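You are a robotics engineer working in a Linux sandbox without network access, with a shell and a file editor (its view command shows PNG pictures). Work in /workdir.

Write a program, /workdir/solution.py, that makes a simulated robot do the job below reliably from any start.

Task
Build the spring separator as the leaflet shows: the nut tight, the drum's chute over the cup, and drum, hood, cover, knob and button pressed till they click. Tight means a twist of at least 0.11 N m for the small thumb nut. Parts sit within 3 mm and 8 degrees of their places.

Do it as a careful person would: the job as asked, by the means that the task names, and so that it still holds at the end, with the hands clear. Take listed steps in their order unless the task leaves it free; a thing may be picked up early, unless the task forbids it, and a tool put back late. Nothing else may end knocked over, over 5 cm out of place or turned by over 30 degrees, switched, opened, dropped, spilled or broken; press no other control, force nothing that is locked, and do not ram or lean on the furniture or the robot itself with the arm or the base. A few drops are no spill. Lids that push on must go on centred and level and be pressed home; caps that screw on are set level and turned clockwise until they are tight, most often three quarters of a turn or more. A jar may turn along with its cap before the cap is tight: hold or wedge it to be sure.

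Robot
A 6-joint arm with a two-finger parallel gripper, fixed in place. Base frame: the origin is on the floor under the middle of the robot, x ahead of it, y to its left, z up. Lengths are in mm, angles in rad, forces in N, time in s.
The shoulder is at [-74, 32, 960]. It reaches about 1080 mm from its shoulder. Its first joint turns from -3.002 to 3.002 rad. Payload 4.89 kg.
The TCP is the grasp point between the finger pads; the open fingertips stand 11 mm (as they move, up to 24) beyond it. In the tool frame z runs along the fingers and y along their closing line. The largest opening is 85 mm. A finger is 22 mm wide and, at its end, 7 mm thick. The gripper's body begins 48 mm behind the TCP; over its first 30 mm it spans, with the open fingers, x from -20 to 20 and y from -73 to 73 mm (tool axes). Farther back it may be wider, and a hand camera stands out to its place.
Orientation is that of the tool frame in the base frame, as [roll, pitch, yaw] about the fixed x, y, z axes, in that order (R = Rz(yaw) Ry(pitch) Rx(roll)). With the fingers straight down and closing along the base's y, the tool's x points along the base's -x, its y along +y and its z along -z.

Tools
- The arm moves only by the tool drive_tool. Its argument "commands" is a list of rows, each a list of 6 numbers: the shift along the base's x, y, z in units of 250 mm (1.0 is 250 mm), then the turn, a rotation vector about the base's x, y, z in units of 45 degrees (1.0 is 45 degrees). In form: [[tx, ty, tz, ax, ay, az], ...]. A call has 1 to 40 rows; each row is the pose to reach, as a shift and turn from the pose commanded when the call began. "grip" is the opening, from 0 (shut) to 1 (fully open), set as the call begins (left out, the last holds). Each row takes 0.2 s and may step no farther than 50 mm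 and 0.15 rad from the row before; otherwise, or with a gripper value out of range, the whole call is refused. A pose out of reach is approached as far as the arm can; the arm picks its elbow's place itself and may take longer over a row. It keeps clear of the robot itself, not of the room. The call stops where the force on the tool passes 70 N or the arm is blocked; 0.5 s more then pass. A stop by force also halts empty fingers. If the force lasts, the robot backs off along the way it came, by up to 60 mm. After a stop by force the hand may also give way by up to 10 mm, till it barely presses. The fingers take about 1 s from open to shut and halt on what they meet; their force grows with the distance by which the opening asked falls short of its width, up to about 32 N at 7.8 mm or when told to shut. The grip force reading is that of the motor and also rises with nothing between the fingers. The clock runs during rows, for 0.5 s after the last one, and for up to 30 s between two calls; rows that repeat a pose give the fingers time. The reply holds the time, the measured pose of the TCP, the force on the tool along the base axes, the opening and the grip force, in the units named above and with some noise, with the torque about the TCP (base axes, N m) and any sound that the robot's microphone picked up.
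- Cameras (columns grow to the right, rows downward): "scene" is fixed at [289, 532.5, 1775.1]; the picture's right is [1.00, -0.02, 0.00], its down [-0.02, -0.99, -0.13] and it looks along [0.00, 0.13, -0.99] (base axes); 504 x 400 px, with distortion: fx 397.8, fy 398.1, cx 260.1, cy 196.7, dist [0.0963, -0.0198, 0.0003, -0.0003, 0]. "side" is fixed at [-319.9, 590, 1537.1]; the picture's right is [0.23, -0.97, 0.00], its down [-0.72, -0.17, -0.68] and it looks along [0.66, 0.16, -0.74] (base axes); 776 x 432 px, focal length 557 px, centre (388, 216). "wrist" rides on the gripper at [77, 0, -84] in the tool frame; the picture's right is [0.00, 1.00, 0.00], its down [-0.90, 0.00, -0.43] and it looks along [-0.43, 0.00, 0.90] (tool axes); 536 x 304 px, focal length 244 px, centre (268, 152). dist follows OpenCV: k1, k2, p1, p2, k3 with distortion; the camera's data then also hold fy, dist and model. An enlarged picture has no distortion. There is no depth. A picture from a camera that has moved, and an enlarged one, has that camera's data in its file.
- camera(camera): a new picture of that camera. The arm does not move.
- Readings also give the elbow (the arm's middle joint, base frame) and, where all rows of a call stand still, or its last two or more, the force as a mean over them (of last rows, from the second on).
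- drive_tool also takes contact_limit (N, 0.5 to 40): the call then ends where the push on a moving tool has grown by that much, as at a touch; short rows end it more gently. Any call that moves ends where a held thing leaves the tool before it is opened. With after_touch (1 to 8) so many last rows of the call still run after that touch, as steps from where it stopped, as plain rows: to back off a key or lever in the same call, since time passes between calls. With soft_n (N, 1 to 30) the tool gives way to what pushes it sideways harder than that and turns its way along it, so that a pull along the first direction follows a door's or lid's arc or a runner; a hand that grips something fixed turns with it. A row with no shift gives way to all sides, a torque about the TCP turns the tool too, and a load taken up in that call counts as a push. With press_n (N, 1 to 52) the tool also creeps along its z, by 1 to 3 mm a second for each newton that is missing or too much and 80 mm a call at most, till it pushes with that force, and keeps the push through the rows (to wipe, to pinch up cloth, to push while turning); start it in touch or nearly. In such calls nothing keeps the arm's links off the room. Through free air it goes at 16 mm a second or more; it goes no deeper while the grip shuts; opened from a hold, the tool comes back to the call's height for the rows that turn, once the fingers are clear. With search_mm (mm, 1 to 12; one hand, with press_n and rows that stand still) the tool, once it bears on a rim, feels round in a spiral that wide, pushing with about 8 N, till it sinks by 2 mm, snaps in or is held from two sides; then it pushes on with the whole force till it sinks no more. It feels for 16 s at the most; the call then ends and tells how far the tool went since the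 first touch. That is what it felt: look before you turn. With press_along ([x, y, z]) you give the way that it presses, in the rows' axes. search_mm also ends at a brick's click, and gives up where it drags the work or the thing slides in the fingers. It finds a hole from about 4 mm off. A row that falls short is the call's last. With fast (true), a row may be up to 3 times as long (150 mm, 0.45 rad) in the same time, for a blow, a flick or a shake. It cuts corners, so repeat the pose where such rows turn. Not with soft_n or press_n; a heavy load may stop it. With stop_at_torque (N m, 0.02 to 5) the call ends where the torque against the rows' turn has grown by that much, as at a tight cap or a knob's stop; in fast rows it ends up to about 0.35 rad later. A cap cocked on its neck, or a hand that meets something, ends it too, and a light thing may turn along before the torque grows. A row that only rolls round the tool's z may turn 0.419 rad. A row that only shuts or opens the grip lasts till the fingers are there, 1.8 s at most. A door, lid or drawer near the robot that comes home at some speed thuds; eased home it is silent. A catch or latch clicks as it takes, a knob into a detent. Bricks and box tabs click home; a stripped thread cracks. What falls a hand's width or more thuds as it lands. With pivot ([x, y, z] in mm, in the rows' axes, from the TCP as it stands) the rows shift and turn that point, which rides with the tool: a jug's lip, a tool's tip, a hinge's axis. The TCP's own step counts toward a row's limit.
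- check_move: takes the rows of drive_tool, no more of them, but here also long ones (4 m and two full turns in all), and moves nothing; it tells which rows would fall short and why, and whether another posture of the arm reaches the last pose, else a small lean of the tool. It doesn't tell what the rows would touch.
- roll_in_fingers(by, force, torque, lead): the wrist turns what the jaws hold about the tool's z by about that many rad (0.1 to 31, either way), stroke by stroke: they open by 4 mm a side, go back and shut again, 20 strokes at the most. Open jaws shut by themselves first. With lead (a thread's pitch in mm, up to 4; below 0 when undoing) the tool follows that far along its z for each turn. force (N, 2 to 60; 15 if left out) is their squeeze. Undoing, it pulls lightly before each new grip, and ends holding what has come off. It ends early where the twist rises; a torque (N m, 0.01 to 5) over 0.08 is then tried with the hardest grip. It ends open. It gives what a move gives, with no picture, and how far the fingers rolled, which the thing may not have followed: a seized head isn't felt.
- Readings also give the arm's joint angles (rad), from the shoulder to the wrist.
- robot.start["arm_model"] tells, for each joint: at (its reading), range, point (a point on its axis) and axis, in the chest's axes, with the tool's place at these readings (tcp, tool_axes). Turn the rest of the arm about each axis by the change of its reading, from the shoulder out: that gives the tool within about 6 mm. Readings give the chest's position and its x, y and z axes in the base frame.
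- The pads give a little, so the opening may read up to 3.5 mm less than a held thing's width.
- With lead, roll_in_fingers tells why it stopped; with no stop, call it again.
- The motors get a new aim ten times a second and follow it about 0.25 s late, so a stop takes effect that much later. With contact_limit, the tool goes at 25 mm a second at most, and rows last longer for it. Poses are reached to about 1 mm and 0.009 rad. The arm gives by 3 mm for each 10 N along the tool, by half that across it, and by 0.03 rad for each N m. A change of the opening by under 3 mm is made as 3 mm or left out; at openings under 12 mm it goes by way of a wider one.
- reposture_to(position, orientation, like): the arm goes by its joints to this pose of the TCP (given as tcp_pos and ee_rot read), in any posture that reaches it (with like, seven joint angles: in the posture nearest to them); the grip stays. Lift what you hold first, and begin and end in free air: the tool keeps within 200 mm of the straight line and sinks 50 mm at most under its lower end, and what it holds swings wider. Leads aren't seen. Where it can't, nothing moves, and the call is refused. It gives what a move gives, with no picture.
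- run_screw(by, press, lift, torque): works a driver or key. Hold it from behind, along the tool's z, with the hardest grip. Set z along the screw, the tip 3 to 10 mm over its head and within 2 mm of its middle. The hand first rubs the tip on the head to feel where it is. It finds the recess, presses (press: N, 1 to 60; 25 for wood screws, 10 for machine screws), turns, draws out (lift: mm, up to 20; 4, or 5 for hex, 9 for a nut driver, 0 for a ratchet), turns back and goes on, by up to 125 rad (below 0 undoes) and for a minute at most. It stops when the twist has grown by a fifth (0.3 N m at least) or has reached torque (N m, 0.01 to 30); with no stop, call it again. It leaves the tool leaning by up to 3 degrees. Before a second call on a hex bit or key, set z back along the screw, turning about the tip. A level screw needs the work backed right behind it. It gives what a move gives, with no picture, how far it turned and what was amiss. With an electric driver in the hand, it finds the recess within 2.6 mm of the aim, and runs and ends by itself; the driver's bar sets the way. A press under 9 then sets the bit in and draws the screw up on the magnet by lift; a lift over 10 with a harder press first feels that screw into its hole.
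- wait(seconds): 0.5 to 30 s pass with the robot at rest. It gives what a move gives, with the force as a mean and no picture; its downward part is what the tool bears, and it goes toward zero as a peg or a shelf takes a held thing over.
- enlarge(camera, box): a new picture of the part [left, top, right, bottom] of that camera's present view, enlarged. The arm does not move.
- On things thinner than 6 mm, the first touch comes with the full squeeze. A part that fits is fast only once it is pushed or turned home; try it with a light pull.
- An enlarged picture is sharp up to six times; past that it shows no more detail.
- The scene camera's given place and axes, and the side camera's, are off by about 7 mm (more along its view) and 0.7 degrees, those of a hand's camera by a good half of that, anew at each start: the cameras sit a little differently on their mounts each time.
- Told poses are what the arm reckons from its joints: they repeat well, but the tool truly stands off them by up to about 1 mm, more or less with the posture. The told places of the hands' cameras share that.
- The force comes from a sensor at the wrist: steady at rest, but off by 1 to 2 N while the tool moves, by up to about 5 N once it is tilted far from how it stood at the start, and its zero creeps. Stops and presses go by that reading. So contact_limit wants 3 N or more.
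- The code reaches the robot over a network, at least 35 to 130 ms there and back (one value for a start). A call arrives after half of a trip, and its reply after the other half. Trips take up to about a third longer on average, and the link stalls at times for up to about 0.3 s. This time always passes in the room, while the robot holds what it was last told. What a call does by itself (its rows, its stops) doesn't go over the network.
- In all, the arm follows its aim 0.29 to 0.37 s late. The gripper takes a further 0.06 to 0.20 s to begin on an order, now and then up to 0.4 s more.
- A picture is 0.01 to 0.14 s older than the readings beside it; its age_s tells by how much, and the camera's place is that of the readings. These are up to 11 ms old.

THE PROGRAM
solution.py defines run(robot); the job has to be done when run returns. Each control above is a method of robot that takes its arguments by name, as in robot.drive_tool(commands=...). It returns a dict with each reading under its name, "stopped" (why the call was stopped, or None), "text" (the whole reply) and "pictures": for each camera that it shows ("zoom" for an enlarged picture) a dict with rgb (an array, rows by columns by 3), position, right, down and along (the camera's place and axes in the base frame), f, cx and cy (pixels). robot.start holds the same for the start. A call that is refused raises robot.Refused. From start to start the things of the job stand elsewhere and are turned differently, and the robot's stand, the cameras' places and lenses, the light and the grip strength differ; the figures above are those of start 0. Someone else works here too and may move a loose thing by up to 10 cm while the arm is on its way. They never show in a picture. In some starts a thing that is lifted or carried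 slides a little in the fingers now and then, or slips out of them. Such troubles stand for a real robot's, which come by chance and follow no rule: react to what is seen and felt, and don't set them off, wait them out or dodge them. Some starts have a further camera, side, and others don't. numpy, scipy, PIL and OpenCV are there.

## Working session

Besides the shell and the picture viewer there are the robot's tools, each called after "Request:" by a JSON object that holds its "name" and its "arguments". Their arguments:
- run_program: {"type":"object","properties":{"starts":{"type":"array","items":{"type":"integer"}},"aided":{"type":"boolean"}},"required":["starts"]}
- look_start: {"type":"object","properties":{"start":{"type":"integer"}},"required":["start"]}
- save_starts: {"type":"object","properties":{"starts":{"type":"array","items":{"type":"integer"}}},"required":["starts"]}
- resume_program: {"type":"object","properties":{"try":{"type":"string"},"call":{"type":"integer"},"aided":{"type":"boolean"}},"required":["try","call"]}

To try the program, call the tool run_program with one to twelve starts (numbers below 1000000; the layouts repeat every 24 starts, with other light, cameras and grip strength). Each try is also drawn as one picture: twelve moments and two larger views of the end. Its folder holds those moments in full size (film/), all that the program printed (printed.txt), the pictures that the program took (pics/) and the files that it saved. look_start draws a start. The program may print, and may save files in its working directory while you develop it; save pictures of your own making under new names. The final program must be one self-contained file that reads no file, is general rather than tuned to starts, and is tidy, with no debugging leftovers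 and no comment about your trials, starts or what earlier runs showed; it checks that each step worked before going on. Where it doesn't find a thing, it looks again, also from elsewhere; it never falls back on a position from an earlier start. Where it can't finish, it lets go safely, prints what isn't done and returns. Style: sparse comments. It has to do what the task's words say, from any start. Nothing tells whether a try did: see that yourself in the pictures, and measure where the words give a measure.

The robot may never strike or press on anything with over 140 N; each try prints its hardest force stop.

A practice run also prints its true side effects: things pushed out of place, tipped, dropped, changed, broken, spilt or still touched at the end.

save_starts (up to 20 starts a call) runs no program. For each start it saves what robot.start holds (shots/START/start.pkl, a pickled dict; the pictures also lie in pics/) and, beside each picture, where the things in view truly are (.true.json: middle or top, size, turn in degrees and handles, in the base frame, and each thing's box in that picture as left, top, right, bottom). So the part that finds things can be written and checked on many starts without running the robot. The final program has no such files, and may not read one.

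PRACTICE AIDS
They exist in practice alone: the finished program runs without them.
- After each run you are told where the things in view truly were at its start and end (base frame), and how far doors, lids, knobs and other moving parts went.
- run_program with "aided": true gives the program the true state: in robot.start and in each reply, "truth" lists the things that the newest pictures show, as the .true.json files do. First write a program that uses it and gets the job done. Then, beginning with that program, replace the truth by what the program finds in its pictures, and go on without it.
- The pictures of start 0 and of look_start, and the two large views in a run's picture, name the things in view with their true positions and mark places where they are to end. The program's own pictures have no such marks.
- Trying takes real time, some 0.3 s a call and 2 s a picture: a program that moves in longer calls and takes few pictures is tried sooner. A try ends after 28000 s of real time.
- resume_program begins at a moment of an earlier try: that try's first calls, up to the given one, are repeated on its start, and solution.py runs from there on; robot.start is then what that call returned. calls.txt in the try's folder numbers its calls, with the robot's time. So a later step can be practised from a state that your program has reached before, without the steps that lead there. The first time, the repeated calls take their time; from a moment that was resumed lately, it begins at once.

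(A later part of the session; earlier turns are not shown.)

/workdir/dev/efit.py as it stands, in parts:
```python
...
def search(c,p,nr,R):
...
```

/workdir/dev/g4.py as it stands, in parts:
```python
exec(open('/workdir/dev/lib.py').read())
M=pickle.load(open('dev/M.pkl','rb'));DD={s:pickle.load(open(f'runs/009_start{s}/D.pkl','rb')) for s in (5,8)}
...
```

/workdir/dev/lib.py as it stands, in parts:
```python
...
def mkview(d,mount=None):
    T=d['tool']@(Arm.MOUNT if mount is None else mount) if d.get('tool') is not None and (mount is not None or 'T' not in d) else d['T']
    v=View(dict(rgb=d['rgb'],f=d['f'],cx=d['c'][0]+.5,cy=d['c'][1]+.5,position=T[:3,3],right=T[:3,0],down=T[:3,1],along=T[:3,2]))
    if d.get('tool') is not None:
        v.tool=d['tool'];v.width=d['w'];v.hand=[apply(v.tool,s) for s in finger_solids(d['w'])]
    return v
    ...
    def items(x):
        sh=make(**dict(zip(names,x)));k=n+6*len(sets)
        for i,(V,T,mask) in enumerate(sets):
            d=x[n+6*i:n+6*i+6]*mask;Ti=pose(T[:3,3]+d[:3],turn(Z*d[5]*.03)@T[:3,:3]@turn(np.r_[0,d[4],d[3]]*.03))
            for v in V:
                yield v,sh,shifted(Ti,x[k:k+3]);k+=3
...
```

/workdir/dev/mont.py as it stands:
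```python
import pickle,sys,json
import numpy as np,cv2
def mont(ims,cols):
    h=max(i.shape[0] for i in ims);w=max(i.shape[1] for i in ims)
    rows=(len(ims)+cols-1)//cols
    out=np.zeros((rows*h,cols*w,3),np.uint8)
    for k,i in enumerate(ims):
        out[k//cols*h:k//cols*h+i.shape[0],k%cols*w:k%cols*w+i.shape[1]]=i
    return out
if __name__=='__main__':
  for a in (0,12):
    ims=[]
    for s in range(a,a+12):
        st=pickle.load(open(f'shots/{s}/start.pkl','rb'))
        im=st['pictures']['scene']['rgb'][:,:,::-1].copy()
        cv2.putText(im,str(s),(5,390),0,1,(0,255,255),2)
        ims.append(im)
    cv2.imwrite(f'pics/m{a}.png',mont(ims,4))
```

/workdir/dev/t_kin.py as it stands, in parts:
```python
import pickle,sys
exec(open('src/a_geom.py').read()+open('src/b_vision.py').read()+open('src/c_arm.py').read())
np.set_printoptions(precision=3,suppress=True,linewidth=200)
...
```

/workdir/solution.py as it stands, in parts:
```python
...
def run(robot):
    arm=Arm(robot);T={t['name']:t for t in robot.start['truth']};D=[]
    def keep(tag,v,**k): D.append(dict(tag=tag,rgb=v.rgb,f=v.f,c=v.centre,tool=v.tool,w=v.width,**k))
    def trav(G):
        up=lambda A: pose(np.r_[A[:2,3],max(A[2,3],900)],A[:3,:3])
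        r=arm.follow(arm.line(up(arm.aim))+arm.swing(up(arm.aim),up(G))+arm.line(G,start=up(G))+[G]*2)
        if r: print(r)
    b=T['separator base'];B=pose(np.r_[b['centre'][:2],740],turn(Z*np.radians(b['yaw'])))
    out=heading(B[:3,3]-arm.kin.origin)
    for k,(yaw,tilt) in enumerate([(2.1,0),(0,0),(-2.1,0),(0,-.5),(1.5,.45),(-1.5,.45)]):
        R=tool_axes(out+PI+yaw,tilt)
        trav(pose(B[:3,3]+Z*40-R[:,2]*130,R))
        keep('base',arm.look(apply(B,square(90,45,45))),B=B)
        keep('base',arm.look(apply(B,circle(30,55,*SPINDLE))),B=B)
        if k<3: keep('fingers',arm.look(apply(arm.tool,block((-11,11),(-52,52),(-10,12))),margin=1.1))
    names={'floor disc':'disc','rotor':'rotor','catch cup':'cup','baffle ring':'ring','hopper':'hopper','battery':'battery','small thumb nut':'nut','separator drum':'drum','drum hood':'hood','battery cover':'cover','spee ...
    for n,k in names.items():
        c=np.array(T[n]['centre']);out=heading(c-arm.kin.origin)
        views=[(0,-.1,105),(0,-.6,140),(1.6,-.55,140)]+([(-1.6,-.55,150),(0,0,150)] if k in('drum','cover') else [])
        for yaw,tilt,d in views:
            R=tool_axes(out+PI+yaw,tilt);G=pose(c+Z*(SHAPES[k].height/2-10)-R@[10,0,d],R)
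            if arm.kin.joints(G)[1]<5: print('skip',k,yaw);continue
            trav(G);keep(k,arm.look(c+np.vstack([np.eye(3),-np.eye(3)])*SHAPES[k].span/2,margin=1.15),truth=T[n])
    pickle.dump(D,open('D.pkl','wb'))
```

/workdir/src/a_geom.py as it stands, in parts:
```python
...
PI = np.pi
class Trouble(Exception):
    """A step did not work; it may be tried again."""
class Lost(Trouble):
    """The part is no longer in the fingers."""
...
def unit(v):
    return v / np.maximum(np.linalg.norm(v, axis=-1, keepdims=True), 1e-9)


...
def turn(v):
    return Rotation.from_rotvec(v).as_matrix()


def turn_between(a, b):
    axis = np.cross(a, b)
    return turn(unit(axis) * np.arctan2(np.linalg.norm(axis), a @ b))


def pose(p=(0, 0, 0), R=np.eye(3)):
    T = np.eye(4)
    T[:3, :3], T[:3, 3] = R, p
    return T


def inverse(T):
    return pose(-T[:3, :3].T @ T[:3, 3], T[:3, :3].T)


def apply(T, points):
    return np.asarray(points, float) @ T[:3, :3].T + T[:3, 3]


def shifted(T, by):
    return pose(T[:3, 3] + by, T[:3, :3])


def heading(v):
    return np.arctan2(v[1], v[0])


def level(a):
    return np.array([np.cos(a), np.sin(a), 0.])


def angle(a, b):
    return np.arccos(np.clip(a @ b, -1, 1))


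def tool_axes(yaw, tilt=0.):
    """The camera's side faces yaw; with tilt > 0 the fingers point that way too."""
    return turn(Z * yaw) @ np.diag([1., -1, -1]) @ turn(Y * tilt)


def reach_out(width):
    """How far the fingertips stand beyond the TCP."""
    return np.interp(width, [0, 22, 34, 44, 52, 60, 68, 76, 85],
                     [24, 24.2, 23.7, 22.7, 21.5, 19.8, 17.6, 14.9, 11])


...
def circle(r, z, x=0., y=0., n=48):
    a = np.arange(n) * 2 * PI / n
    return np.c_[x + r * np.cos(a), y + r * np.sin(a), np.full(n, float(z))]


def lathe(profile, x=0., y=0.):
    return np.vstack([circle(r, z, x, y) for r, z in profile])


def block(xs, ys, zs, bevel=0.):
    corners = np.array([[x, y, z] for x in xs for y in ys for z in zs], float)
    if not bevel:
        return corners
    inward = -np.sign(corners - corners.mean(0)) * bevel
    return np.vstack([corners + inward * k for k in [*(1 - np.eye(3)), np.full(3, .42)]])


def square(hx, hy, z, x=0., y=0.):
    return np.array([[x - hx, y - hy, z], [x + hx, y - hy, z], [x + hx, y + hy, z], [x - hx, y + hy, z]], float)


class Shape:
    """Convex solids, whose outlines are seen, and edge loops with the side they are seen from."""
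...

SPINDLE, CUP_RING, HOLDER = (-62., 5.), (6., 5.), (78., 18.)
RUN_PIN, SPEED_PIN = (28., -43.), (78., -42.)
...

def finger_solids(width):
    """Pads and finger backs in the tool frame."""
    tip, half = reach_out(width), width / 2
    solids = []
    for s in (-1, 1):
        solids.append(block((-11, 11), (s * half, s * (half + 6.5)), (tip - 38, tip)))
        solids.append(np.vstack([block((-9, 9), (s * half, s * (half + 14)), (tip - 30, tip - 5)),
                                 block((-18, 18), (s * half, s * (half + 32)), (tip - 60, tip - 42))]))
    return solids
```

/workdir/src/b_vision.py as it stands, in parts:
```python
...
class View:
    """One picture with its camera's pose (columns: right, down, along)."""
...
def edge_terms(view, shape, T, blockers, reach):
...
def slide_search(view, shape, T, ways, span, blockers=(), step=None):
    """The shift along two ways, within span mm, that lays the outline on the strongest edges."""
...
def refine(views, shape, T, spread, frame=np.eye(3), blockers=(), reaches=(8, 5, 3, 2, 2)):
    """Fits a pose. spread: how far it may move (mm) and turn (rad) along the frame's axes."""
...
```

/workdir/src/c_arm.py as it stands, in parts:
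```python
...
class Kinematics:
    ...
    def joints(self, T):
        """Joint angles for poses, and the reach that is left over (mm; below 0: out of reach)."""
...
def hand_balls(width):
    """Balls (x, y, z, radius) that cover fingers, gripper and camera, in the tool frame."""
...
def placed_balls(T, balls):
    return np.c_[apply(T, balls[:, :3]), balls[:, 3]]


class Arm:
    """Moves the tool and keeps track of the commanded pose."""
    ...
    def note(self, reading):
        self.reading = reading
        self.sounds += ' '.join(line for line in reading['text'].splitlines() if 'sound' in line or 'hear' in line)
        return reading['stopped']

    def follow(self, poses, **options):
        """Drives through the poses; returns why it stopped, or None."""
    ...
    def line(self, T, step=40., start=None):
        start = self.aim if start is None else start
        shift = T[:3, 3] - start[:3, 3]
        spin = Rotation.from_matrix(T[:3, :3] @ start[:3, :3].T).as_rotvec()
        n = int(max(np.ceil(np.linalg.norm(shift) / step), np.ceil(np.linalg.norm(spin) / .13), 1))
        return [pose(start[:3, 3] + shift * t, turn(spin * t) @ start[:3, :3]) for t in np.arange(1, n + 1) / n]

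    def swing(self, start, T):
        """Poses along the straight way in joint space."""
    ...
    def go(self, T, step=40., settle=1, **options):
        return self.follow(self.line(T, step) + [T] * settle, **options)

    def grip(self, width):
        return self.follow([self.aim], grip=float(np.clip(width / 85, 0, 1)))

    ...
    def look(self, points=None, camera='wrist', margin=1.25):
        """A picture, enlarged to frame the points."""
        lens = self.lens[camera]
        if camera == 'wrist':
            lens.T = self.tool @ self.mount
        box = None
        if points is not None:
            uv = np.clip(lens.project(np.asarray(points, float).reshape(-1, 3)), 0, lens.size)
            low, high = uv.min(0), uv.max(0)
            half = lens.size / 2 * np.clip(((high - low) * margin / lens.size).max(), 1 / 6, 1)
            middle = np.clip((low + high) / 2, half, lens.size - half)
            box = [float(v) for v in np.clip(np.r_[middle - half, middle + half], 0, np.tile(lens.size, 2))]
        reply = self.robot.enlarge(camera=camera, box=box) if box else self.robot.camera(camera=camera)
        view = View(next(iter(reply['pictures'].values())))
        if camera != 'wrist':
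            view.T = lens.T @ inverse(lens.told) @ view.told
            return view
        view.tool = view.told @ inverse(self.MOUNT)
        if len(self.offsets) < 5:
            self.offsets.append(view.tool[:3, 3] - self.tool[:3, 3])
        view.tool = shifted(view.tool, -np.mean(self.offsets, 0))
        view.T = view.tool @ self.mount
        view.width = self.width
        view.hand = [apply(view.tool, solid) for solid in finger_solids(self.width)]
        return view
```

View /workdir/pics/v.png

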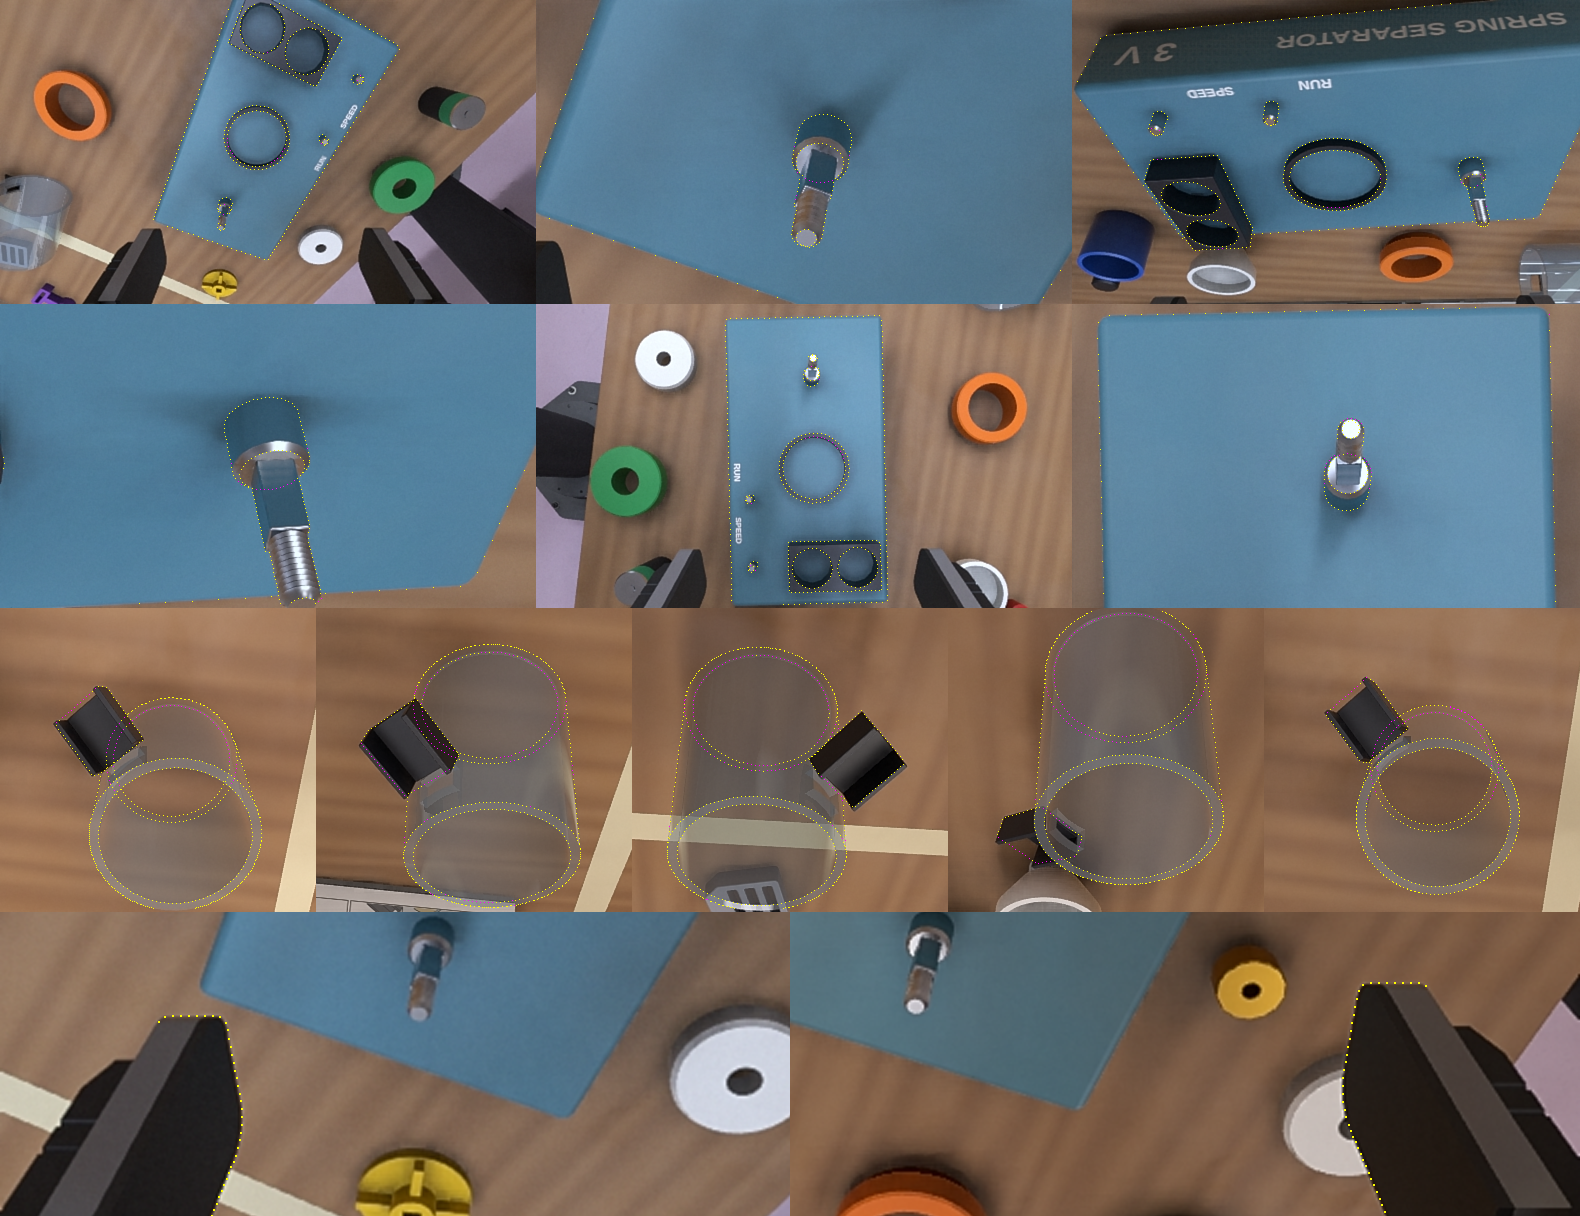

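```bash
cd /workdir; python3 - <<'E'
import re
s=open('src/a_geom.py').read()
a=s.index("SPINDLE, CUP_RING");b=s.index("def finger_solids")
s=s[:a]+'''SPINDLE, CUP_RING, HOLDER = (-62., 5.), (6.1, 5.1), (78.4, 18.15)
RUN_PIN, SPEED_PIN = (28.2, -43.), (78.4, -42.05)
WELLS = [(78.4, 1.85), (78.4, 34.45)]
DECK = 41.6


def on_deck(profile, at):
    return lathe([(r, DECK + z) for r, z in profile], *at)


PIN = [(3, 0), (3, 8.4), (2, 9.4)]
BASE = Shape(
    [block((-110, 110), (-60, 60), (1.5, DECK), 2.4),
     on_deck([(26.1, 0), (26.1, 4.7)], CUP_RING),
     block((61.55, 95.25), (-14.85, 51.15), (DECK, DECK + 13.3)),
     on_deck(PIN, RUN_PIN), on_deck(PIN, SPEED_PIN),
     on_deck([(6, 0), (6, 9.1), (5, 10.1)], SPINDLE),
     block((-64.95, -59.05), (2.05, 7.95), (DECK + 10, DECK + 23.6)),
     on_deck([(3, 23.6), (3, 34.7), (2, 35.7)], SPINDLE)],
    [(circle(23.2, DECK + 4.7, *CUP_RING), Z), (circle(2, DECK + 35.7, *SPINDLE), Z),
     *[(circle(2, DECK + 9.4, *pin), Z) for pin in (RUN_PIN, SPEED_PIN)],
     *[(circle(14.25, DECK + 13.3, *well), Z) for well in WELLS]],
    apart=True)


def round_shape(profiles, tops=(), bottoms=()):
    return Shape([lathe(p) for p in profiles],
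                 [(circle(r, z), Z) for r, z in tops] + [(circle(r, z), -Z) for r, z in bottoms])


CHUTE = apply(pose((32.3, 0, 60), turn(Y * .36)), block((0, 21.7), (-10.2, 10.2), (-8, 0)))

SHAPES = {
    'disc': round_shape([[(25.55, 0), (25.55, 8.4), (23.9, 10.05)]], [(6.5, 10.05)], [(7, 0)]),
    'rotor': Shape([lathe([(21.6, 0), (21.6, 4.5)]), lathe([(8.25, 4.5), (8.25, 14)]),
                    block((-21.2, 21.2), (-1.85, 1.85), (4.5, 10.9)),
                    block((-1.85, 1.85), (-21.2, 21.2), (4.5, 10.9))],
                   [(square(3.55, 3.55, 14), Z), (circle(8.25, 14), Z), (square(3.55, 3.55, 0), -Z)]),
    'nut': round_shape([[(10.7, 3.7), (11.3, 4.3), (11.3, 13.3), (10.7, 13.9)], [(7.2, 0), (7.2, 3.7)]],
                       [(3.25, 13.9)], [(3.25, 0), (7, 0)]),
    'battery': round_shape([[(13, 0), (13, 46.8), (12, 47.8)], [(3.3, 47.8), (3.3, 50)]], [(12, 47.8)]),
    'button': round_shape([[(8.5, 0), (8.5, 13.1), (7, 14.6)]], [(7, 14.6)], [(3.2, 0)]),
    'knob': round_shape([[(11, 0), (11, 16.15), (9.52, 17.6)]], [(9.52, 17.6)], [(3.2, 0)]),
    'cover': Shape([block((-21, 21), (-37, 37), (0, 54), .8)],
                   [(square(20.6, 36.6, 54), Z), (square(17.8, 33.8, 0), -Z)]),
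    'cup': round_shape([[(22.05, .8), (22.05, 35), (21.2, 35.9)]], [(19.1, 35.9)]),
    'drum': Shape([CHUTE], [(circle(r, z), side) for r in (26.4, 29.6) for z, side in ((0, -Z), (72.2, Z))],
                  [lathe([(29.6, 0), (29.6, 72.2)])]),
    'ring': round_shape([[(29.55, 8), (29.55, 17.1), (28.55, 18.1)], [(24.6, 0), (25.6, 1), (25.6, 8)]],
                        [(20.45, 18.1)], [(20.45, 0)]),
    'hood': round_shape([[(29.55, 8), (29.55, 19.1), (28.55, 20.1)], [(18.8, 0), (19.8, 1), (19.8, 8)]],
                        [(11.65, 20.1)], [(11.65, 0), (19, 0)]),
    'hopper': round_shape([[(15.8, 12), (25.05, 27.3), (25.05, 36.6)], [(11.1, 0), (11.1, 12)]],
                          [(21.95, 36.6), (25.05, 36.6)], [(8, 0), (11, 0)]),
}


def pad(width, side):
    a = np.linspace(0, PI / 2, 6)
    tip = reach_out(width)
    edge = [(k * (6.15 + 4.75 * np.cos(b)), tip - 4.75 * (1 - np.sin(b))) for k in (-1, 1) for b in a]
    edge += [(10.9, tip - 38), (-10.9, tip - 38)]
    return np.array([(x, side * (width / 2 + y), z) for x, z in edge for y in (0, 6.55)])


def finger_back(width, side):
    tip, half = reach_out(width), width / 2
    return np.vstack([block((-9, 9), (side * (half + 6), side * (half + 14)), (tip - 30, tip - 5)),
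                      block((-18, 18), (side * half, side * (half + 32)), (tip - 60, tip - 42))])
'''
s=s.replace("[24, 24.2, 23.7, 22.7, 21.5, 19.8, 17.6, 14.9, 11])","[24.3, 24.6, 24.2, 23.2, 22, 20.4, 18.2, 15.4, 11.6])")
open('src/a_geom.py','w').write(s)
s=open('src/c_arm.py').read()
s=s.replace("[apply(view.tool, solid) for solid in finger_solids(self.width)]","[apply(view.tool, solid(self.width, side)) for solid in (pad, finger_back) for side in (-1, 1)]")
open('src/c_arm.py','w').write(s)
s=open('dev/lib.py').read()
s=s.replace("[apply(v.tool,s) for s in finger_solids(d['w'])]","[apply(v.tool,s(d['w'],k)) for s in (pad,finger_back) for k in (-1,1)]")
open('dev/lib.py','w').write(s)
E
cat > src/d_room.py <<'E'


# ---------------------------------------------------------------- what is in the way

def prisms(shape, T):
    """Upright prisms (side normals, offsets, top) that hold the shape's solids."""
    flat = T[:3, 0] if abs(T[2, 2]) > .7 else T[:3, 2]
    normals = np.array([level(heading(flat) + k * PI / 8)[:2] for k in range(16)])
    solids = [apply(T, s) for s in [*shape.solids, *shape.clear]]
    return [(normals, (s[:, :2] @ normals.T).max(0), s[:, 2].max()) for s in solids]


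class Chart:
    """A grid over the table."""

    def __init__(self, middle, half, cell):
        self.low, self.cell = np.asarray(middle[:2]) - half, cell
        axis = np.arange(0, 2 * half, cell)
        self.xy = np.stack(np.meshgrid(axis, axis), -1) + self.low

    def points(self, z):
        return np.concatenate([self.xy, np.full(self.xy.shape[:2] + (1,), z)], -1)

    def index(self, points):
        return (np.asarray(points)[..., :2] - self.low) / self.cell

    def read(self, image, points):
        at = np.clip(np.round(self.index(points)).astype(int), 0, len(self.xy) - 1)
        return image[at[..., 1], at[..., 0]]


class Room:
    """The table, the base, the parts, the leaflet and other people's things."""
    CLUTTER_TOP = 50.

    def __init__(self):
        self.table = None
        self.base = None
        self.loose = {}
        self.built = {}
        self.boards = []
        self.chart = self.clutter = self.margin = None

    def things(self, skip=None):
        yield BASE, self.base
        for name, T in self.built.items():
            if name != skip:
                yield shape_of(name), self.base @ T
        for name, T in self.loose.items():
            if name != skip:
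                yield shape_of(name), T

    def blockers(self, skip=None):
        return [apply(self.base @ T, s) for name, T in self.built.items() if name != skip
                for s in [*shape_of(name).solids, *shape_of(name).clear]]

    def gaps(self, balls, skip=None):
        """For sets of balls (..., n, 4): the least gap to known things, and to unknown ones."""
        xy, z, r = balls[..., :2], balls[..., 2], balls[..., 3]
        lowest = (z - r).min()
        under = (z - r - self.table).min(-1)
        beside = np.full(under.shape, 99.)
        for shape, T in self.things(skip):
            for normals, offsets, top in prisms(shape, T):
                if top > lowest - 30:
                    out, over = (xy @ normals.T - offsets).max(-1), z - top
                    gap = np.where((out > 0) & (over > 0), np.hypot(out, over), np.maximum(out, over)) - r
                    under = np.minimum(under, gap.min(-1))
                    beside = np.minimum(beside, np.where(out > -r, gap, 99).min(-1))
        for board in self.boards:
            beside = np.minimum(beside, (board.gap(balls[..., :3]) - r).min(-1))
        unknown = np.full(under.shape, 99.)
        if self.chart is not None:
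            out, over = self.chart.read(self.clutter, xy), np.maximum(z - self.table - self.CLUTTER_TOP, 0)
            unknown = (np.hypot(out, over) - r).min(-1)
        return np.minimum(under, beside), beside, unknown
E
cat > src/f_job.py <<'E'


# ---------------------------------------------------------------- the job

class Step:
    """A part's place on the deck, where it first meets its mate, and how it is held (mm)."""

    def __init__(self, name, at, seat, entry, tips, width, mate=None, click=False, turns=0):
        self.name, self.at, self.seat, self.entry = name, at, seat, entry
        self.tips, self.width, self.mate, self.click, self.turns = tips, width, mate, click, turns
        self.kind = kind_of(name)
        self.shape = SHAPES[self.kind]
        self.home = pose((*at, DECK + seat))


def kind_of(name):
    return name.split()[-1]


def shape_of(name):
    return SHAPES[kind_of(name)]


STEPS = [
    Step('disc', SPINDLE, 0, 36, 2, 51),
    Step('rotor', SPINDLE, 10.1, 36, 1.8, 43, turns=4),
    Step('nut', SPINDLE, 24.1, 36, 3.5, 22.6),
    Step('rear battery', WELLS[1], 0, 13.5, 24, 26),
    Step('front battery', WELLS[0], 0, 13.5, 24, 26),
    Step('button', RUN_PIN, 0, 9.5, 3, 17, click=True),
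    Step('knob', SPEED_PIN, 0, 9.5, 4, 22, click=True),
    Step('cover', HOLDER, 0, 50, 26, 42, click=True, turns=2),
    Step('cup', CUP_RING, 0, 5, 15, 44),
    Step('drum', SPINDLE, 0, 38, 46, 59.2, mate='disc', click=True, turns=1),
    Step('ring', SPINDLE, 64.2, 72.5, 9, 59.1, mate='drum'),
    Step('hood', SPINDLE, 74.3, 82.5, 9, 59.1, mate='ring', click=True),
    Step('hopper', SPINDLE, 82.4, 94.5, 23, 50, mate='hood'),
]


class Grasp:
    """The tool's pose in the part's frame, and the width that it grips."""

    def __init__(self, T, width, lean, cost=0., axial=False):
        self.T, self.width, self.lean, self.axial = T, width, lean, axial
        self.cost = cost

    @property
    def opening(self):
        return min(self.width + 15, 85)

    @property
    def release(self):
        return min(self.width + 7, 85)


def upright_grasps(step):
    grasps = []
    for tilt in np.radians([0, -8, 8, -16, 16, -24, 24, -32, 32]):
        if step.kind == 'cover':
            ways = [(0, 74), (PI, 74), (PI / 2, 42), (-PI / 2, 42)]
        elif step.kind == 'drum':
            ways = [(k * PI + a, step.width) for k in (0, 1) for a in (0, -.25, .25, -.5, .5)]
        elif step.kind == 'rotor':
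            ways = [(k * PI / 2, step.width) for k in range(4)]
        else:
            ways = [(0, step.width)]
        for yaw, width in ways:
            R = tool_axes(yaw, tilt)
            point = Z * (step.tips + 4.75 + 3 * abs(np.sin(tilt)))
            inner = np.array([-5 * np.sin(tilt), 0, reach_out(width) - 4.75])
            grasps.append(Grasp(pose(point - R @ inner, R), width, tilt, 14 * tilt ** 2 + 2 * abs(tilt)))
    return grasps


def side_grasps(step, T, leans):
    """Grasps on a lying part, the hand leaning towards the part's top by the given angles."""
    up = T[:3, :3].T @ Z
    up = unit(up - up[2] * Z)
    along = {'drum': 25., 'cover': 30.}.get(step.kind, step.shape.height / 2)
    width = step.width if step.kind != 'cover' else 74. if abs(up[0]) > .7 else 42.
    deep = 10. if step.kind in ('drum', 'cover') else 5.
    grasps = []
    for lean in leans:
        z = -(up * np.cos(lean) + Z * np.sin(lean))
        for side in (1, -1):
            y = side * np.cross(up, Z)
            R = np.stack([np.cross(y, z), y, z], 1)
            grasps.append(Grasp(pose(Z * along - z * (reach_out(width) - deep), R), width, lean, axial=True))
    return grasps


def spun(T, angles):
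    """The pose turned about the vertical through its origin."""
    return [pose(T[:3, 3], turn(Z * a) @ T[:3, :3]) for a in angles]


def is_upright(T):
    return T[2, 2] > .9


ALL_WAYS = np.arange(36) * PI / 18


class Builder:
    def __init__(self, robot):
        self.arm = Arm(robot)
        self.kin = self.arm.kin
        self.room = Room()
        self.held = None

    # ------------------------------------------------------------ planning

    def costs(self, tools, width, skip=None):
        """What speaks against each tool pose; infinite where it is out of reach or blocked."""
        tools = np.array(tools)
        q, spare = self.kin.joints(tools)
        above = tools.copy()
        above[:, 2, 3] += 60
        spare = np.minimum(spare, self.kin.joints(above)[1])
        cost = np.full(len(tools), np.inf)
        good = np.flatnonzero(spare > 4)
        if len(good):
            hand = hand_balls(width)
            balls = np.array([np.vstack([placed_balls(T, hand), self.kin.balls(T)]) for T in tools[good]])
            least, beside, unknown = self.room.gaps(balls, skip)
            cost[good] = (np.where(least < .8, np.inf, 0) + 6 * np.exp(-beside / 5) + np.exp(-beside / 20)
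                          + 3 * np.exp(-np.maximum(unknown, -4) / 5) + 4 * np.exp(-spare[good] / 12)
                          + .08 * q[good, 5] ** 2 + 2 * np.exp((abs(q[good, 5]) - 3) / .08))
        return cost

    def best_pick(self, step, T, grasp):
        starts = spun(T, ALL_WAYS) if is_upright(T) and not step.turns else [T]
        cost = self.costs([S @ grasp.T for S in starts], grasp.opening, step.name)
        return cost.min(), starts[cost.argmin()]

    def plan(self, step, T, grasps, goals):
        """The cheapest (cost, grasp, part's pose now, its goal) among the choices."""
        best = (np.inf, None, None, None)
        for grasp in grasps:
            if grasp.cost < best[0]:
                pick, start = self.best_pick(step, T, grasp)
                if pick + grasp.cost < best[0]:
                    put = self.costs([G @ grasp.T for G, _ in goals], grasp.release, step.name)
                    put = put + [extra for _, extra in goals]
                    if pick + put.min() + grasp.cost < best[0]:
                        best = (pick + put.min() + grasp.cost, grasp, start, goals[put.argmin()][0])
        return best

    def homes(self, step):
        ways = np.arange(step.turns) * 2 * PI / step.turns if step.turns else ALL_WAYS
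        return [(T, 0.) for T in spun(self.room.base @ step.home, ways)]

    def free_spots(self, step, count=7):
        """Clear places on the table, well within reach."""
        room = self.room
        grid = np.arange(-400, 401, 20.)
        xy = np.stack(np.meshgrid(grid, grid), -1).reshape(-1, 2) + room.base[:2, 3]
        balls = np.c_[xy, np.full(len(xy), room.table + 5), np.zeros(len(xy))][:, None]
        _, beside, unknown = room.gaps(balls, step.name)
        edge = room.chart.read(room.margin, xy)
        clear = np.minimum(np.minimum(beside, unknown), edge) - step.shape.span / 2
        far = np.linalg.norm(xy - self.kin.origin[:2], axis=1)
        cost = 4 * np.exp(-clear / 15) + (np.maximum(abs(far - 680) - 90, 0) / 60) ** 2
        cost = np.where(clear > 8, cost + np.linalg.norm(xy - room.base[:2, 3], axis=1) / 400, np.inf)
        spots = []
        while len(spots) < count and np.isfinite(cost.min()):
            i = cost.argmin()
            spots.append((np.r_[xy[i], room.table], cost[i]))
            cost[np.linalg.norm(xy - xy[i], axis=1) < 55] = np.inf
        return spots

    def next_move(self, step, T):
        """Plans the part's next move: to its home, or else to a better place or stance on the table."""
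        ways = ALL_WAYS[::2]
        if is_upright(T):
            grasps = upright_grasps(step)
            if step.kind == 'nut':
                direct = self.plan(step, T, grasps[:1], self.homes(step))
            else:
                direct = self.plan(step, T, grasps, self.homes(step))
            here = min(self.best_pick(step, T, g)[0] for g in grasps if g.lean == 0)
            if direct[1] is not None and (abs(direct[1].lean) < .3 or here < 4 or step.name in self.moved):
                return 'home', direct
            goals = [(G, c) for p, c in self.free_spots(step) for G in spun(pose(p), ways)]
            aside = self.plan(step, T, grasps, goals)
            return ('aside', aside) if aside[1] is not None else ('home', direct)
        spots = self.free_spots(step)
        leans = side_grasps(step, T, np.radians([45, 52, 38, 58, 32]))
        for grasp in leans:
            grasp.cost = 8 * (grasp.lean - PI / 4) ** 2
        raised = self.plan(step, T, leans, [(G, c) for p, c in spots for G in spun(pose(p), ways)])
        if raised[0] < 9 or (raised[1] is not None and step.name in self.moved):
            return 'raise', raised
        goals, middle = [], apply(T, step.shape.middle)
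        for p, c in spots:
            lying = [pose(np.r_[p[:2], middle[2]], turn(Z * a)) @ pose(-middle) @ T for a in ways]
            then = np.min([self.costs([G @ g.T for G in lying], g.opening, step.name) for g in leans[:6]], 0)
            goals += [(G, c + extra) for G, extra in zip(lying, then) if np.isfinite(extra)]
        grasps = side_grasps(step, T, np.radians([0, 12, -12, 24, -24, 36, -36, 48]))
        for grasp in grasps:
            grasp.cost = 3 * grasp.lean ** 2
        aside = self.plan(step, T, grasps, goals) if goals else (np.inf, None)
        return ('aside', aside) if aside[1] is not None else ('raise', raised)

    # ------------------------------------------------------------ moving

    def clear_way(self, poses, skip):
        balls = hand_balls(max(self.arm.width, 30))
        if self.held:
            points = apply(self.held[1], self.held[0].shape.points[::4])
            balls = np.vstack([balls, np.c_[points, np.zeros(len(points))]])
        balls = np.array([np.vstack([placed_balls(T, balls), self.kin.balls(T)]) for T in poses])
        least, _, unknown = self.room.gaps(balls, skip)
        return min(least.min(), unknown.min())

    def within_reach(self, T):
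        inward = -unit(np.r_[(T[:3, 3] - self.kin.origin)[:2], 0])
        for _ in range(60):
            if self.kin.joints(T)[1] > 8:
                break
            T = shifted(T, inward * 6)
        return T

    def travel(self, goal, **options):
        """Goes to a pose in free air, no higher than it must."""
        arm, skip = self.arm, self.held[0].name if self.held else None
        best = None
        for lift in (0, 25, 50, 80, 120, 170):
            height = min(arm.aim[2, 3], goal[2, 3]) + lift
            first, last = [self.within_reach(shifted(T, Z * (height - T[2, 3]))) if height > T[2, 3] + 1 else T
                           for T in (arm.aim, goal)]
            across = arm.swing(first, last)
            dense = [P for a, b in zip([first, *across], across) for P in arm.line(b, 20, a)]
            gap = self.clear_way([first] + dense, skip)
            if best is None or gap > best[0] + 2:
                best = gap, first, across, last
            if gap > 16:
                break
        _, first, across, last = best
        poses = (arm.line(first) if first is not arm.aim else []) + across
        poses += arm.line(goal, start=last) if last is not goal else []
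        self.expect(arm.follow(poses + [goal], **options))

    def expect(self, stopped):
        """Raises where a move did not go as planned."""
        if self.held and self.arm.width < self.held[2].width - 6:
            raise Lost('the %s left the fingers' % self.held[0].name)
        if stopped:
            raise Trouble(stopped)

    def look_pose(self, R, point, ahead):
        """A pose with these axes from which the point is in clear view."""
        return self.within_reach(pose(point - R @ [15, 0, ahead], R))

    # ------------------------------------------------------------ the base and the camera

    def calibrate(self):
        """Finds the hand camera's true mount and the table's height, rolling the hand over the base."""
        arm, room = self.arm, self.room
        for _ in range(4):
            views = []
            for roll in (0, 1.9, -1.9):
                out = heading(room.base[:3, 3] - self.kin.origin)
                if not views:
                    over = self.within_reach(pose(room.base[:3, 3] + Z * 175, tool_axes(out + PI)))
                self.travel(pose(over[:3, 3], tool_axes(out + PI + roll)), grip=1.)
                views.append(arm.look(apply(room.base, BASE.points), margin=1.2))
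            tips = arm.look(apply(arm.tool, block((-11, 11), (-52, 52), (-10, 12))), margin=1.15)
            mount, base, quality = fit_mount(views, tips, room.base)
            if quality > .7:
                arm.mount, room.base, room.table = mount, base, base[2, 3]
                return
            self.survey()
        raise Trouble('the base was not found')

    def check_base(self, near=None):
        """Fits the base from where the hand is; returns the close view, or None if it has been moved."""
        arm, room = self.arm, self.room
        views = [arm.look(apply(room.base, BASE.points), margin=1.1)]
        held = [apply(views[0].tool @ self.held[1], s) for s in self.held[0].shape.solids + list(
            self.held[0].shape.clear)] if self.held else []
        spread = [3, 3, 1, 0, 0, .03]
        for T in (room.base, slide_search(views[0], BASE, room.base, [X, Y], 12, room.blockers() + held)[0]):
            T = refine(views, BASE, T, spread, blockers=room.blockers() + held, reaches=(6, 4, 3, 2))
            if support(views[0], BASE, T, room.blockers() + held) > .6:
                break
        else:
            return None
        room.base = T
        if near is None:
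            return views[0]
        views.append(arm.look(apply(T, near)))
        room.base = refine(views, BASE, T, [1, 1, 1, 0, 0, .005], blockers=room.blockers() + held, reaches=(4, 3, 2))
        views[1].hand += held
        return views[1]

    # ------------------------------------------------------------ handling

    def inspect(self, step, T, span=16):
        """A close look at a part on the table; its pose, or None if it is not there."""
        arm, shape = self.arm, step.shape
        around = np.vstack([apply(T, shape.points) + d * span for d in (X, -X, Y, -Y)])
        view = arm.look(around, margin=1.)
        hidden = [apply(P, s) for other, P in self.room.things(step.name) for s in other.solids
                  if np.linalg.norm(apply(P, s).mean(0) - view.eye) < np.linalg.norm(apply(T, shape.middle) - view.eye)]
        tries = [T]
        if step.turns or not is_upright(T):
            middle = apply(T, shape.middle)
            ways = np.arange(-45, 45, 7.5) if step.kind == 'rotor' else np.arange(-18, 19, 6)
            tries = [pose(middle, turn(Z * np.radians(a))) @ pose(-middle) @ T for a in ways]
        T = max((slide_search(view, shape, S, [X, Y], span, hidden) for S in tries), key=lambda found: found[1])[0]
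        yaw = .1 if len(tries) > 1 else 0
        T = refine([view], shape, T, [2, 2, 1.5, 0, 0, yaw], blockers=hidden)
        return T if support(view, shape, T, hidden) > .55 else None

    def approach(self, step):
        """Finds the part, plans its next move and leaves the hand above it."""
        room = self.room
        for _ in range(4):
            if step.name not in room.loose:
                self.search(step)
            T = room.loose[step.name]
            grasp, start = self.next_move(step, T)[1][1:3]
            if grasp is None:
                raise Trouble('no way to take the %s' % step.name)
            R = (start @ grasp.T)[:3, :3]
            top = apply(T, step.shape.middle)
            top[2] = apply(T, step.shape.points)[:, 2].max()
            self.travel(self.look_pose(R, top, 75 + step.shape.span * .3), grip=1.)
            T = self.inspect(step, T)
            if T is not None:
                room.loose[step.name] = T
                aim, (_, grasp, start, goal) = self.next_move(step, T)
                if grasp is not None:
                    return aim, grasp, start, goal
            else:
                del room.loose[step.name]
        raise Trouble('the %s was not found' % step.name)

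    def pick(self, step, grasp, T):
        arm = self.arm
        goal = T @ grasp.T
        way = -goal[:3, 2] if grasp.axial else Z
        height = apply(T, step.shape.points)[:, 2].max() - apply(goal, Z * reach_out(grasp.width))[2]
        above = shifted(goal, way * (height + 14) / way[2])
        self.travel(self.within_reach(shifted(above, Z * 15)), grip=grasp.opening / 85)
        self.expect(arm.go(above, settle=2))
        if arm.go(goal, step=8, contact_limit=7) and arm.tool[2, 3] > goal[2, 3] + 2:
            arm.go(above)
            raise Trouble('the fingers met something beside the %s' % step.name)
        arm.grip(0)
        if not -4.5 < arm.width - grasp.width < 2.5:
            arm.grip(grasp.opening)
            arm.go(above)
            raise Trouble('the fingers missed the %s' % step.name)
        inhand = inverse(arm.tool) @ T
        inhand[1, 3] = 0
        self.held = step, inhand, grasp
        del self.room.loose[step.name]
        self.expect(arm.go(shifted(arm.aim, Z * 20), step=20, settle=0))

    def check_hold(self):
        """Measures how the part sits in the fingers."""
        arm, (step, inhand, grasp) = self.arm, self.held
        view = arm.look(apply(arm.tool @ inhand, step.shape.points), margin=1.35)
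        frame, expected = view.tool[:3, :3], view.tool @ inhand
        spin = .04 if step.turns else 0
        spread = [3, .5, 3, .01, .08, spin if is_upright(expected) else .01]
        best = (0, expected)
        for pitch in (0, -.12, .12, -.25, .25):
            pivot = apply(view.tool, Z * (reach_out(grasp.width) - 6))
            T = pose(pivot, turn(frame[:, 1] * pitch)) @ pose(-pivot) @ expected
            T = slide_search(view, step.shape, T, [frame[:, 0], frame[:, 2]], 7)[0]
            T = refine([view], step.shape, T, spread, frame, reaches=(12, 8, 5, 3, 2, 2))
            best = max(best, (support(view, step.shape, T, within=2), T), key=lambda found: found[0])
            if best[0] > .8:
                break
        if best[0] < .45:
            raise Trouble('the %s is not held as it should be' % step.name)
        self.held = step, inverse(view.tool) @ best[1], grasp

    def tool_for(self, goal):
        """The tool pose that brings the held part to the goal."""
        step, inhand, _ = self.held
        if step.turns or not is_upright(goal):
            return goal @ inverse(inhand)
        now = self.arm.tool @ inhand
        return pose(goal[:3, 3], turn_between(now[:3, 2], goal[:3, 2]) @ now[:3, :3]) @ inverse(inhand)

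    def let_go(self, rise):
        arm, (_, _, grasp) = self.arm, self.held
        self.held = None
        arm.grip(grasp.opening if grasp.axial else grasp.release)
        way = -arm.aim[:3, 2] if grasp.axial else Z
        arm.go(self.within_reach(shifted(arm.aim, way * rise / way[2])), step=20, settle=0)

    def set_down(self, goal):
        """Puts the held part on the table."""
        arm, (step, _, grasp) = self.arm, self.held
        self.travel(self.within_reach(shifted(goal @ inverse(self.held[1]), Z * 35)))
        self.check_hold()
        tool = goal @ inverse(self.held[1])
        self.expect(arm.go(shifted(tool, Z * 6)))
        arm.go(shifted(tool, -Z * 4), step=2, contact_limit=3.5)
        self.expect(None)
        self.room.loose[step.name] = goal
        self.moved.add(step.name)
        self.let_go(apply(goal, step.shape.points)[:, 2].max() - apply(tool, Z * reach_out(grasp.width))[2] + 18)

    def line_up(self, step, goal):
        """Carries the part over its home; returns the tool pose that seats it."""
        arm, room = self.arm, self.room
        local = inverse(room.base) @ goal
        for _ in range(3):
            goal = room.base @ local
            tool = goal @ inverse(self.held[1])
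            lift = step.entry - step.seat + 30
            self.travel(self.within_reach(shifted(tool, Z * lift - tool[:3, 0] * 12)))
            self.check_hold()
            reach = 30 if step.mate else 22
            view = self.check_base(np.vstack([circle(reach, DECK + z, *step.at) for z in (step.seat, step.entry)]))
            if view is not None:
                break
            self.find_base()
        else:
            raise Trouble('the base was not found')
        goal = room.base @ local
        if step.mate:
            mate = room.base @ room.built[step.mate]
            others = [s for s in room.blockers(step.mate) if s[:, 2].max() > mate[2, 3] + shape_of(step.mate).height]
            seen = refine([view], shape_of(step.mate), mate, [.7, .7, .5, 0, 0, 0], blockers=others, reaches=(5, 3, 2))
            if support(view, shape_of(step.mate), seen, others) > .5:
                goal = shifted(goal, seen[:3, 3] - mate[:3, 3])
        return self.tool_for(goal)

    def short_of(self, tool):
        return self.arm.tool[2, 3] - tool[2, 3]

    def insert(self, step, tool):
        arm = self.arm
        down = [0., 0., -1.]
        depth = step.entry - step.seat
        self.expect(arm.go(shifted(tool, Z * (depth + 10)), settle=0))
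        self.expect(arm.go(shifted(tool, Z * (depth + 3)), step=8, settle=2))
        arm.sounds = ''
        arm.go(shifted(tool, -Z * 1.5), step=3, contact_limit=5)
        self.expect(None)
        self.mechanics(step, tool)

    def build(self, step):
        for _ in range(5):
            aim, grasp, start, goal = self.approach(step)
            self.pick(step, grasp, start)
            if aim == 'home':
                self.insert(step, self.line_up(step, goal))
                self.room.built[step.name] = inverse(self.room.base) @ self.arm.tool @ self.held[1]
                self.let_go(step.shape.height - step.tips + 20)
                return
            self.set_down(goal)
E
cat >> src/b_vision.py <<'E'


def fit_mount(views, tips, base):
    """Fits the hand camera's mount and the base's pose together. tips: a view of the open fingers."""
    mount, prior = Arm.MOUNT, np.array([4, 4, 4, .008, .008, .008, 20, 20, 20, .1])
    pads = Shape([pad(tips.width, side) for side in (-1, 1)])
    tips.hand = [apply(tips.tool, block(*span)) for side in (-1, 1) for span in
                 [((-12, 12), (side * 49.7, side * 70), (-30, 6)), ((-20, 20), (side * 40, side * 70), (-50, -16))]]
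    tips.T = tips.tool @ mount
    seen = slide_search(tips, pads, tips.tool, [tips.T[:3, 0], tips.T[:3, 1]], 10, step=.4)[0]
    seen = refine([tips], pads, seen, [4, 4, 4, 0, 0, .005], tips.tool[:3, :3])
    mount = pose(-(inverse(tips.tool) @ seen)[:3, 3]) @ mount
    views[0].T = views[0].tool @ mount
    base = max((slide_search(views[0], BASE, T, [X, Y], 25) for T in spun(base, np.radians([0, -2, 2, -4, 4]))),
               key=lambda found: found[1])[0]
    base = refine(views[:1], BASE, base, [5, 5, 10, 0, 0, .05], reaches=(12, 10, 8, 5, 3))
    for reach in (8, 6, 4, 3, 2, 2):
        off = inverse(Arm.MOUNT) @ mount
        A = np.diag(prior ** -2.)
        b = -np.r_[off[:3, 3], Rotation.from_matrix(off[:3, :3]).as_rotvec(), np.zeros(4)] / prior ** 2
        for view in [*views, tips]:
            view.T = view.tool @ mount
            on_base = view is not tips
            shape, T = (BASE, base) if on_base else (pads, tips.tool)
            points, g, offset, weight = edge_terms(view, shape, T, (), reach)
            R = view.T[:3, :3]
            J = np.c_[-g @ R, -np.cross(points - view.eye, g) @ R,
                      g * on_base, np.cross(points - base[:3, 3], g)[:, 2] * on_base]
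            weight = weight * (.15 if on_base else .04)
            A, b = A + J.T @ (J * weight[:, None]), b + J.T @ (offset * weight)
        step = np.linalg.solve(A, b)
        mount = mount @ pose(step[:3], turn(step[3:6]))
        base = pose(base[:3, 3] + step[6:9], turn(Z * step[9]) @ base[:3, :3])
    return mount, base, min(support(view, BASE, base) for view in views)
E
cat > dev/hook.py <<'E'


# ---- development hooks
import pickle, time, traceback
np.set_printoptions(precision=2, suppress=True, linewidth=200)
LOG=[]; NCALL=[0]
STD=('time','tcp_pos','ee_rot','contact_force','moment','gripper_width','grip_force','joint angles','elbow','chest position','chest axes',"joints allow a turn about the tool's z of",'mean force')
class Spy:
    def __init__(s,robot): s._r=robot;s.start=robot.start;s.Refused=robot.Refused;s.truth=robot.start.get('truth')
    def __getattr__(s,k):
        f=getattr(s._r,k)
        def g(**kw):
            NCALL[0]+=1
            r=f(**kw)
            if r.get('truth'): s.truth=r['truth']
            if 'tcp_pos' in r:
                ex=[l[:230] for l in r['text'].split('\n') if l.split(':')[0] not in STD and not l.startswith('stops so far')]
                o={a:(round(b,2) if isinstance(b,float) else b) for a,b in kw.items() if a!='commands'}
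                print('  #%d %s t=%.0f'%(NCALL[0],k[:5],r['time']),len(kw.get('commands',[])),o,r['tcp_pos'],'F',r['contact_force'],'M',r['moment'],'w',r['gripper_width'],r['grip_force'],*ex)
            return r
        return g
_look=Arm.look
def look(self,*a,**k):
    v=_look(self,*a,**k);v.n=NCALL[0]
    v.rec=dict(n=v.n,rgb=v.rgb,f=v.f,c=v.centre,T=v.T.copy(),told=v.told,tool=getattr(v,'tool',None),w=getattr(v,'width',None),fits=[],truth=self.robot.truth,who=[f.name for f in traceback.extract_stack()][-5:-1])
    LOG.append(v.rec);return v
Arm.look=look
def shname(sh): return next((k for k,s in SHAPES.items() if s is sh),'base' if sh is BASE else '?')
_support=support
def support(view,shape,T,blockers=(),within=1.5):
    s=_support(view,shape,T,blockers,within)
    if hasattr(view,'rec') and view.rec['who'][-1] not in QUIET:
        view.rec['fits'].append((shname(shape),T,list(blockers),s));view.rec['T']=view.T.copy()
        print('  @%d %s %s support %.2f'%(view.n,view.rec['who'][-1],shname(shape),s),T[:3,3],'yaw %.1f tilt %.1f'%(np.degrees(heading(T[:3,0])),np.degrees(angle(T[:3,2],Z))))
    return s
QUIET=('survey','search','photos')
def traced(name,fmt):
    f=getattr(Builder,name)
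    def g(self,*a,**k):
        t=time.process_time();r=f(self,*a,**k);print(name,fmt(self,a,r),'cpu %.1f'%(time.process_time()-t));return r
    setattr(Builder,name,g)
def lean(T): return round(float(np.degrees(angle(T[:3,2],-Z))))
traced('next_move',lambda s,a,r:(a[0].name,r[0],round(float(r[1][0]),1))+(() if r[1][1] is None else (r[1][1].width,'lean',lean(r[1][2]@r[1][1].T),lean(r[1][3]@r[1][1].T),'q6',s.kin.joints(np.array([r[1][2]@r[1][1].T,r[1][3]@r[1][1].T]))[0][:,5],r[1][3][:2,3])))
_ch=Builder.check_hold
def check_hold(self,*a,**k):
    h=self.held[1];r=_ch(self,*a,**k);g=self.held[1]
    print('hold',self.held[0].name,'shift',g[:3,3]-h[:3,3],'turn',np.degrees(Rotation.from_matrix(g[:3,:3]@h[:3,:3].T).as_rotvec()));return r
Builder.check_hold=check_hold
E
cat > dev/aided.py <<'E'
NAMES={'floor disc':'disc','rotor':'rotor','catch cup':'cup','baffle ring':'ring','hopper':'hopper','battery':'battery','small thumb nut':'nut','separator drum':'drum','drum hood':'hood','battery cover':'cover','speed knob':'knob','run button':'button'}
def survey(self):
    room=self.room;self.arm.look(camera='scene');T=self.arm.robot.truth;room.table=room.table or 740.
    bat=[n for n in('rear battery','front battery') if n not in room.built]
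    for t in T:
        c=np.array(t['centre']);yaw=np.radians(t['yaw'])
        if t['name']=='separator base': room.base=pose(np.r_[c[:2],room.table],turn(Z*(yaw+(PI if abs(t['yaw']+91)<3 else 0))))
    for t in T:
        c=np.array(t['centre']);yaw=np.radians(t['yaw']);k=NAMES.get(t['name'])
        if not k or c[2]>780: continue
        if k=='battery': k=bat.pop(0)
        if k in room.built: continue
        R=turn(Z*yaw)
        if t['tilt']>45: R=self.lying(k,yaw)
        P=pose(c-R@[11.6*(k=='drum'),0,shape_of(k).height/2]+Z*(room.table-740),R)
        room.loose[k]=P
    room.chart=Chart(room.base[:3,3],500,4);room.clutter=np.full(room.chart.xy.shape[:2],200.,np.float32)
    m=np.zeros(room.clutter.shape,np.uint8)
    if not hasattr(self,'hull'): self.hull=np.array([P[:3,3] for P in room.loose.values()])
    cv2.fillConvexPoly(m,cv2.convexHull(np.int32(room.chart.index(self.hull))),1);room.margin=cv2.distanceTransform(m,cv2.DIST_L2,5)*4+np.where(m,35,0)
def lying(self,k,yaw):
    if k=='drum': return turn(Z*yaw)@turn(Y*np.radians(22.5))@turn(X*PI/2*DRUMSIGN)
    return turn(Z*(yaw+COVERFLIP))@turn(Y*PI/2)
Builder.survey=survey;Builder.lying=lying
Builder.search=lambda s,step:s.survey()
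Builder.find_base=lambda s:s.survey()
E
cat > dev/e4.py <<'E'
DRUMSIGN=-1;COVERFLIP=-PI/2
def mechanics(self,step,tool):
    arm=self.arm;down=[0.,0.,-1.]
    print('SHORT',step.name,round(self.short_of(tool),2),(arm.tool[:3,3]-tool[:3,3]))
    if step.kind=='nut':
        for i in range(4):
            arm.note(arm.robot.roll_in_fingers(by=31.,force=15.,torque=.16,lead=1.));arm.aim=arm.tool
            print('SHORT',round(self.short_of(tool),2),arm.reading['text'].split('\n')[-3:])
            if self.short_of(tool)<1.5:break
        return
    if step.click:
        for f in (12,20,30):
            arm.follow([arm.aim]*4,press_n=f,press_along=down);print('SHORT',f,round(self.short_of(tool),2))
        arm.go(shifted(arm.tool,Z*.1))
    elif self.short_of(tool)>1.2:
        arm.follow([arm.aim]*2,press_n=8,search_mm=4,press_along=down);print('SHORT',round(self.short_of(tool),2))
Builder.mechanics=mechanics
def run(robot):
    b=Builder(Spy(robot));b.moved=set()
    try:
        b.survey();b.calibrate();print('mount',b.arm.mount[:3,3],b.room.base[:3,3])
        for step in STEPS:
            b.build(step);print('BUILT',step.name,b.room.built[step.name][:3,3]-step.home[:3,3])
    except Exception: traceback.print_exc(file=sys.stdout)
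    pickle.dump(LOG,open('LOG.pkl','wb'))
import sys
E
cat src/*.py dev/hook.py dev/aided.py dev/e4.py > solution.py; python3 - <<'E'
exec(open('/workdir/solution.py').read())
import json
sys.path.insert(0,'/workdir/dev')
# which way do the truth's angles point for the lying parts?
ims=[]
for s in (0,5,2,9):
    st=pickle.load(open(f'/workdir/shots/{s}/start.pkl','rb'));v=View(st['pictures']['scene'])
    for t in json.load(open(f'/workdir/shots/{s}/pics/000_scene.true.json'))['things']:
        if t['tilt']>45: print(s,t['name'],t['yaw'],t['box'])
E
```

```text
0 separator drum -179.0 [148, 116, 180, 150]
0 battery cover 46.0 [306, 92, 344, 132]
5 separator drum 49.0 [91, 162, 130, 196]
5 battery cover 30.0 [281, 124, 312, 151]
2 separator drum 110.0 [154, 186, 196, 231]
2 battery cover -76.0 [359, 152, 396, 198]
9 separator drum -106.0 [171, 129, 209, 170]
9 battery cover 115.0 [167, 72, 194, 107]
```

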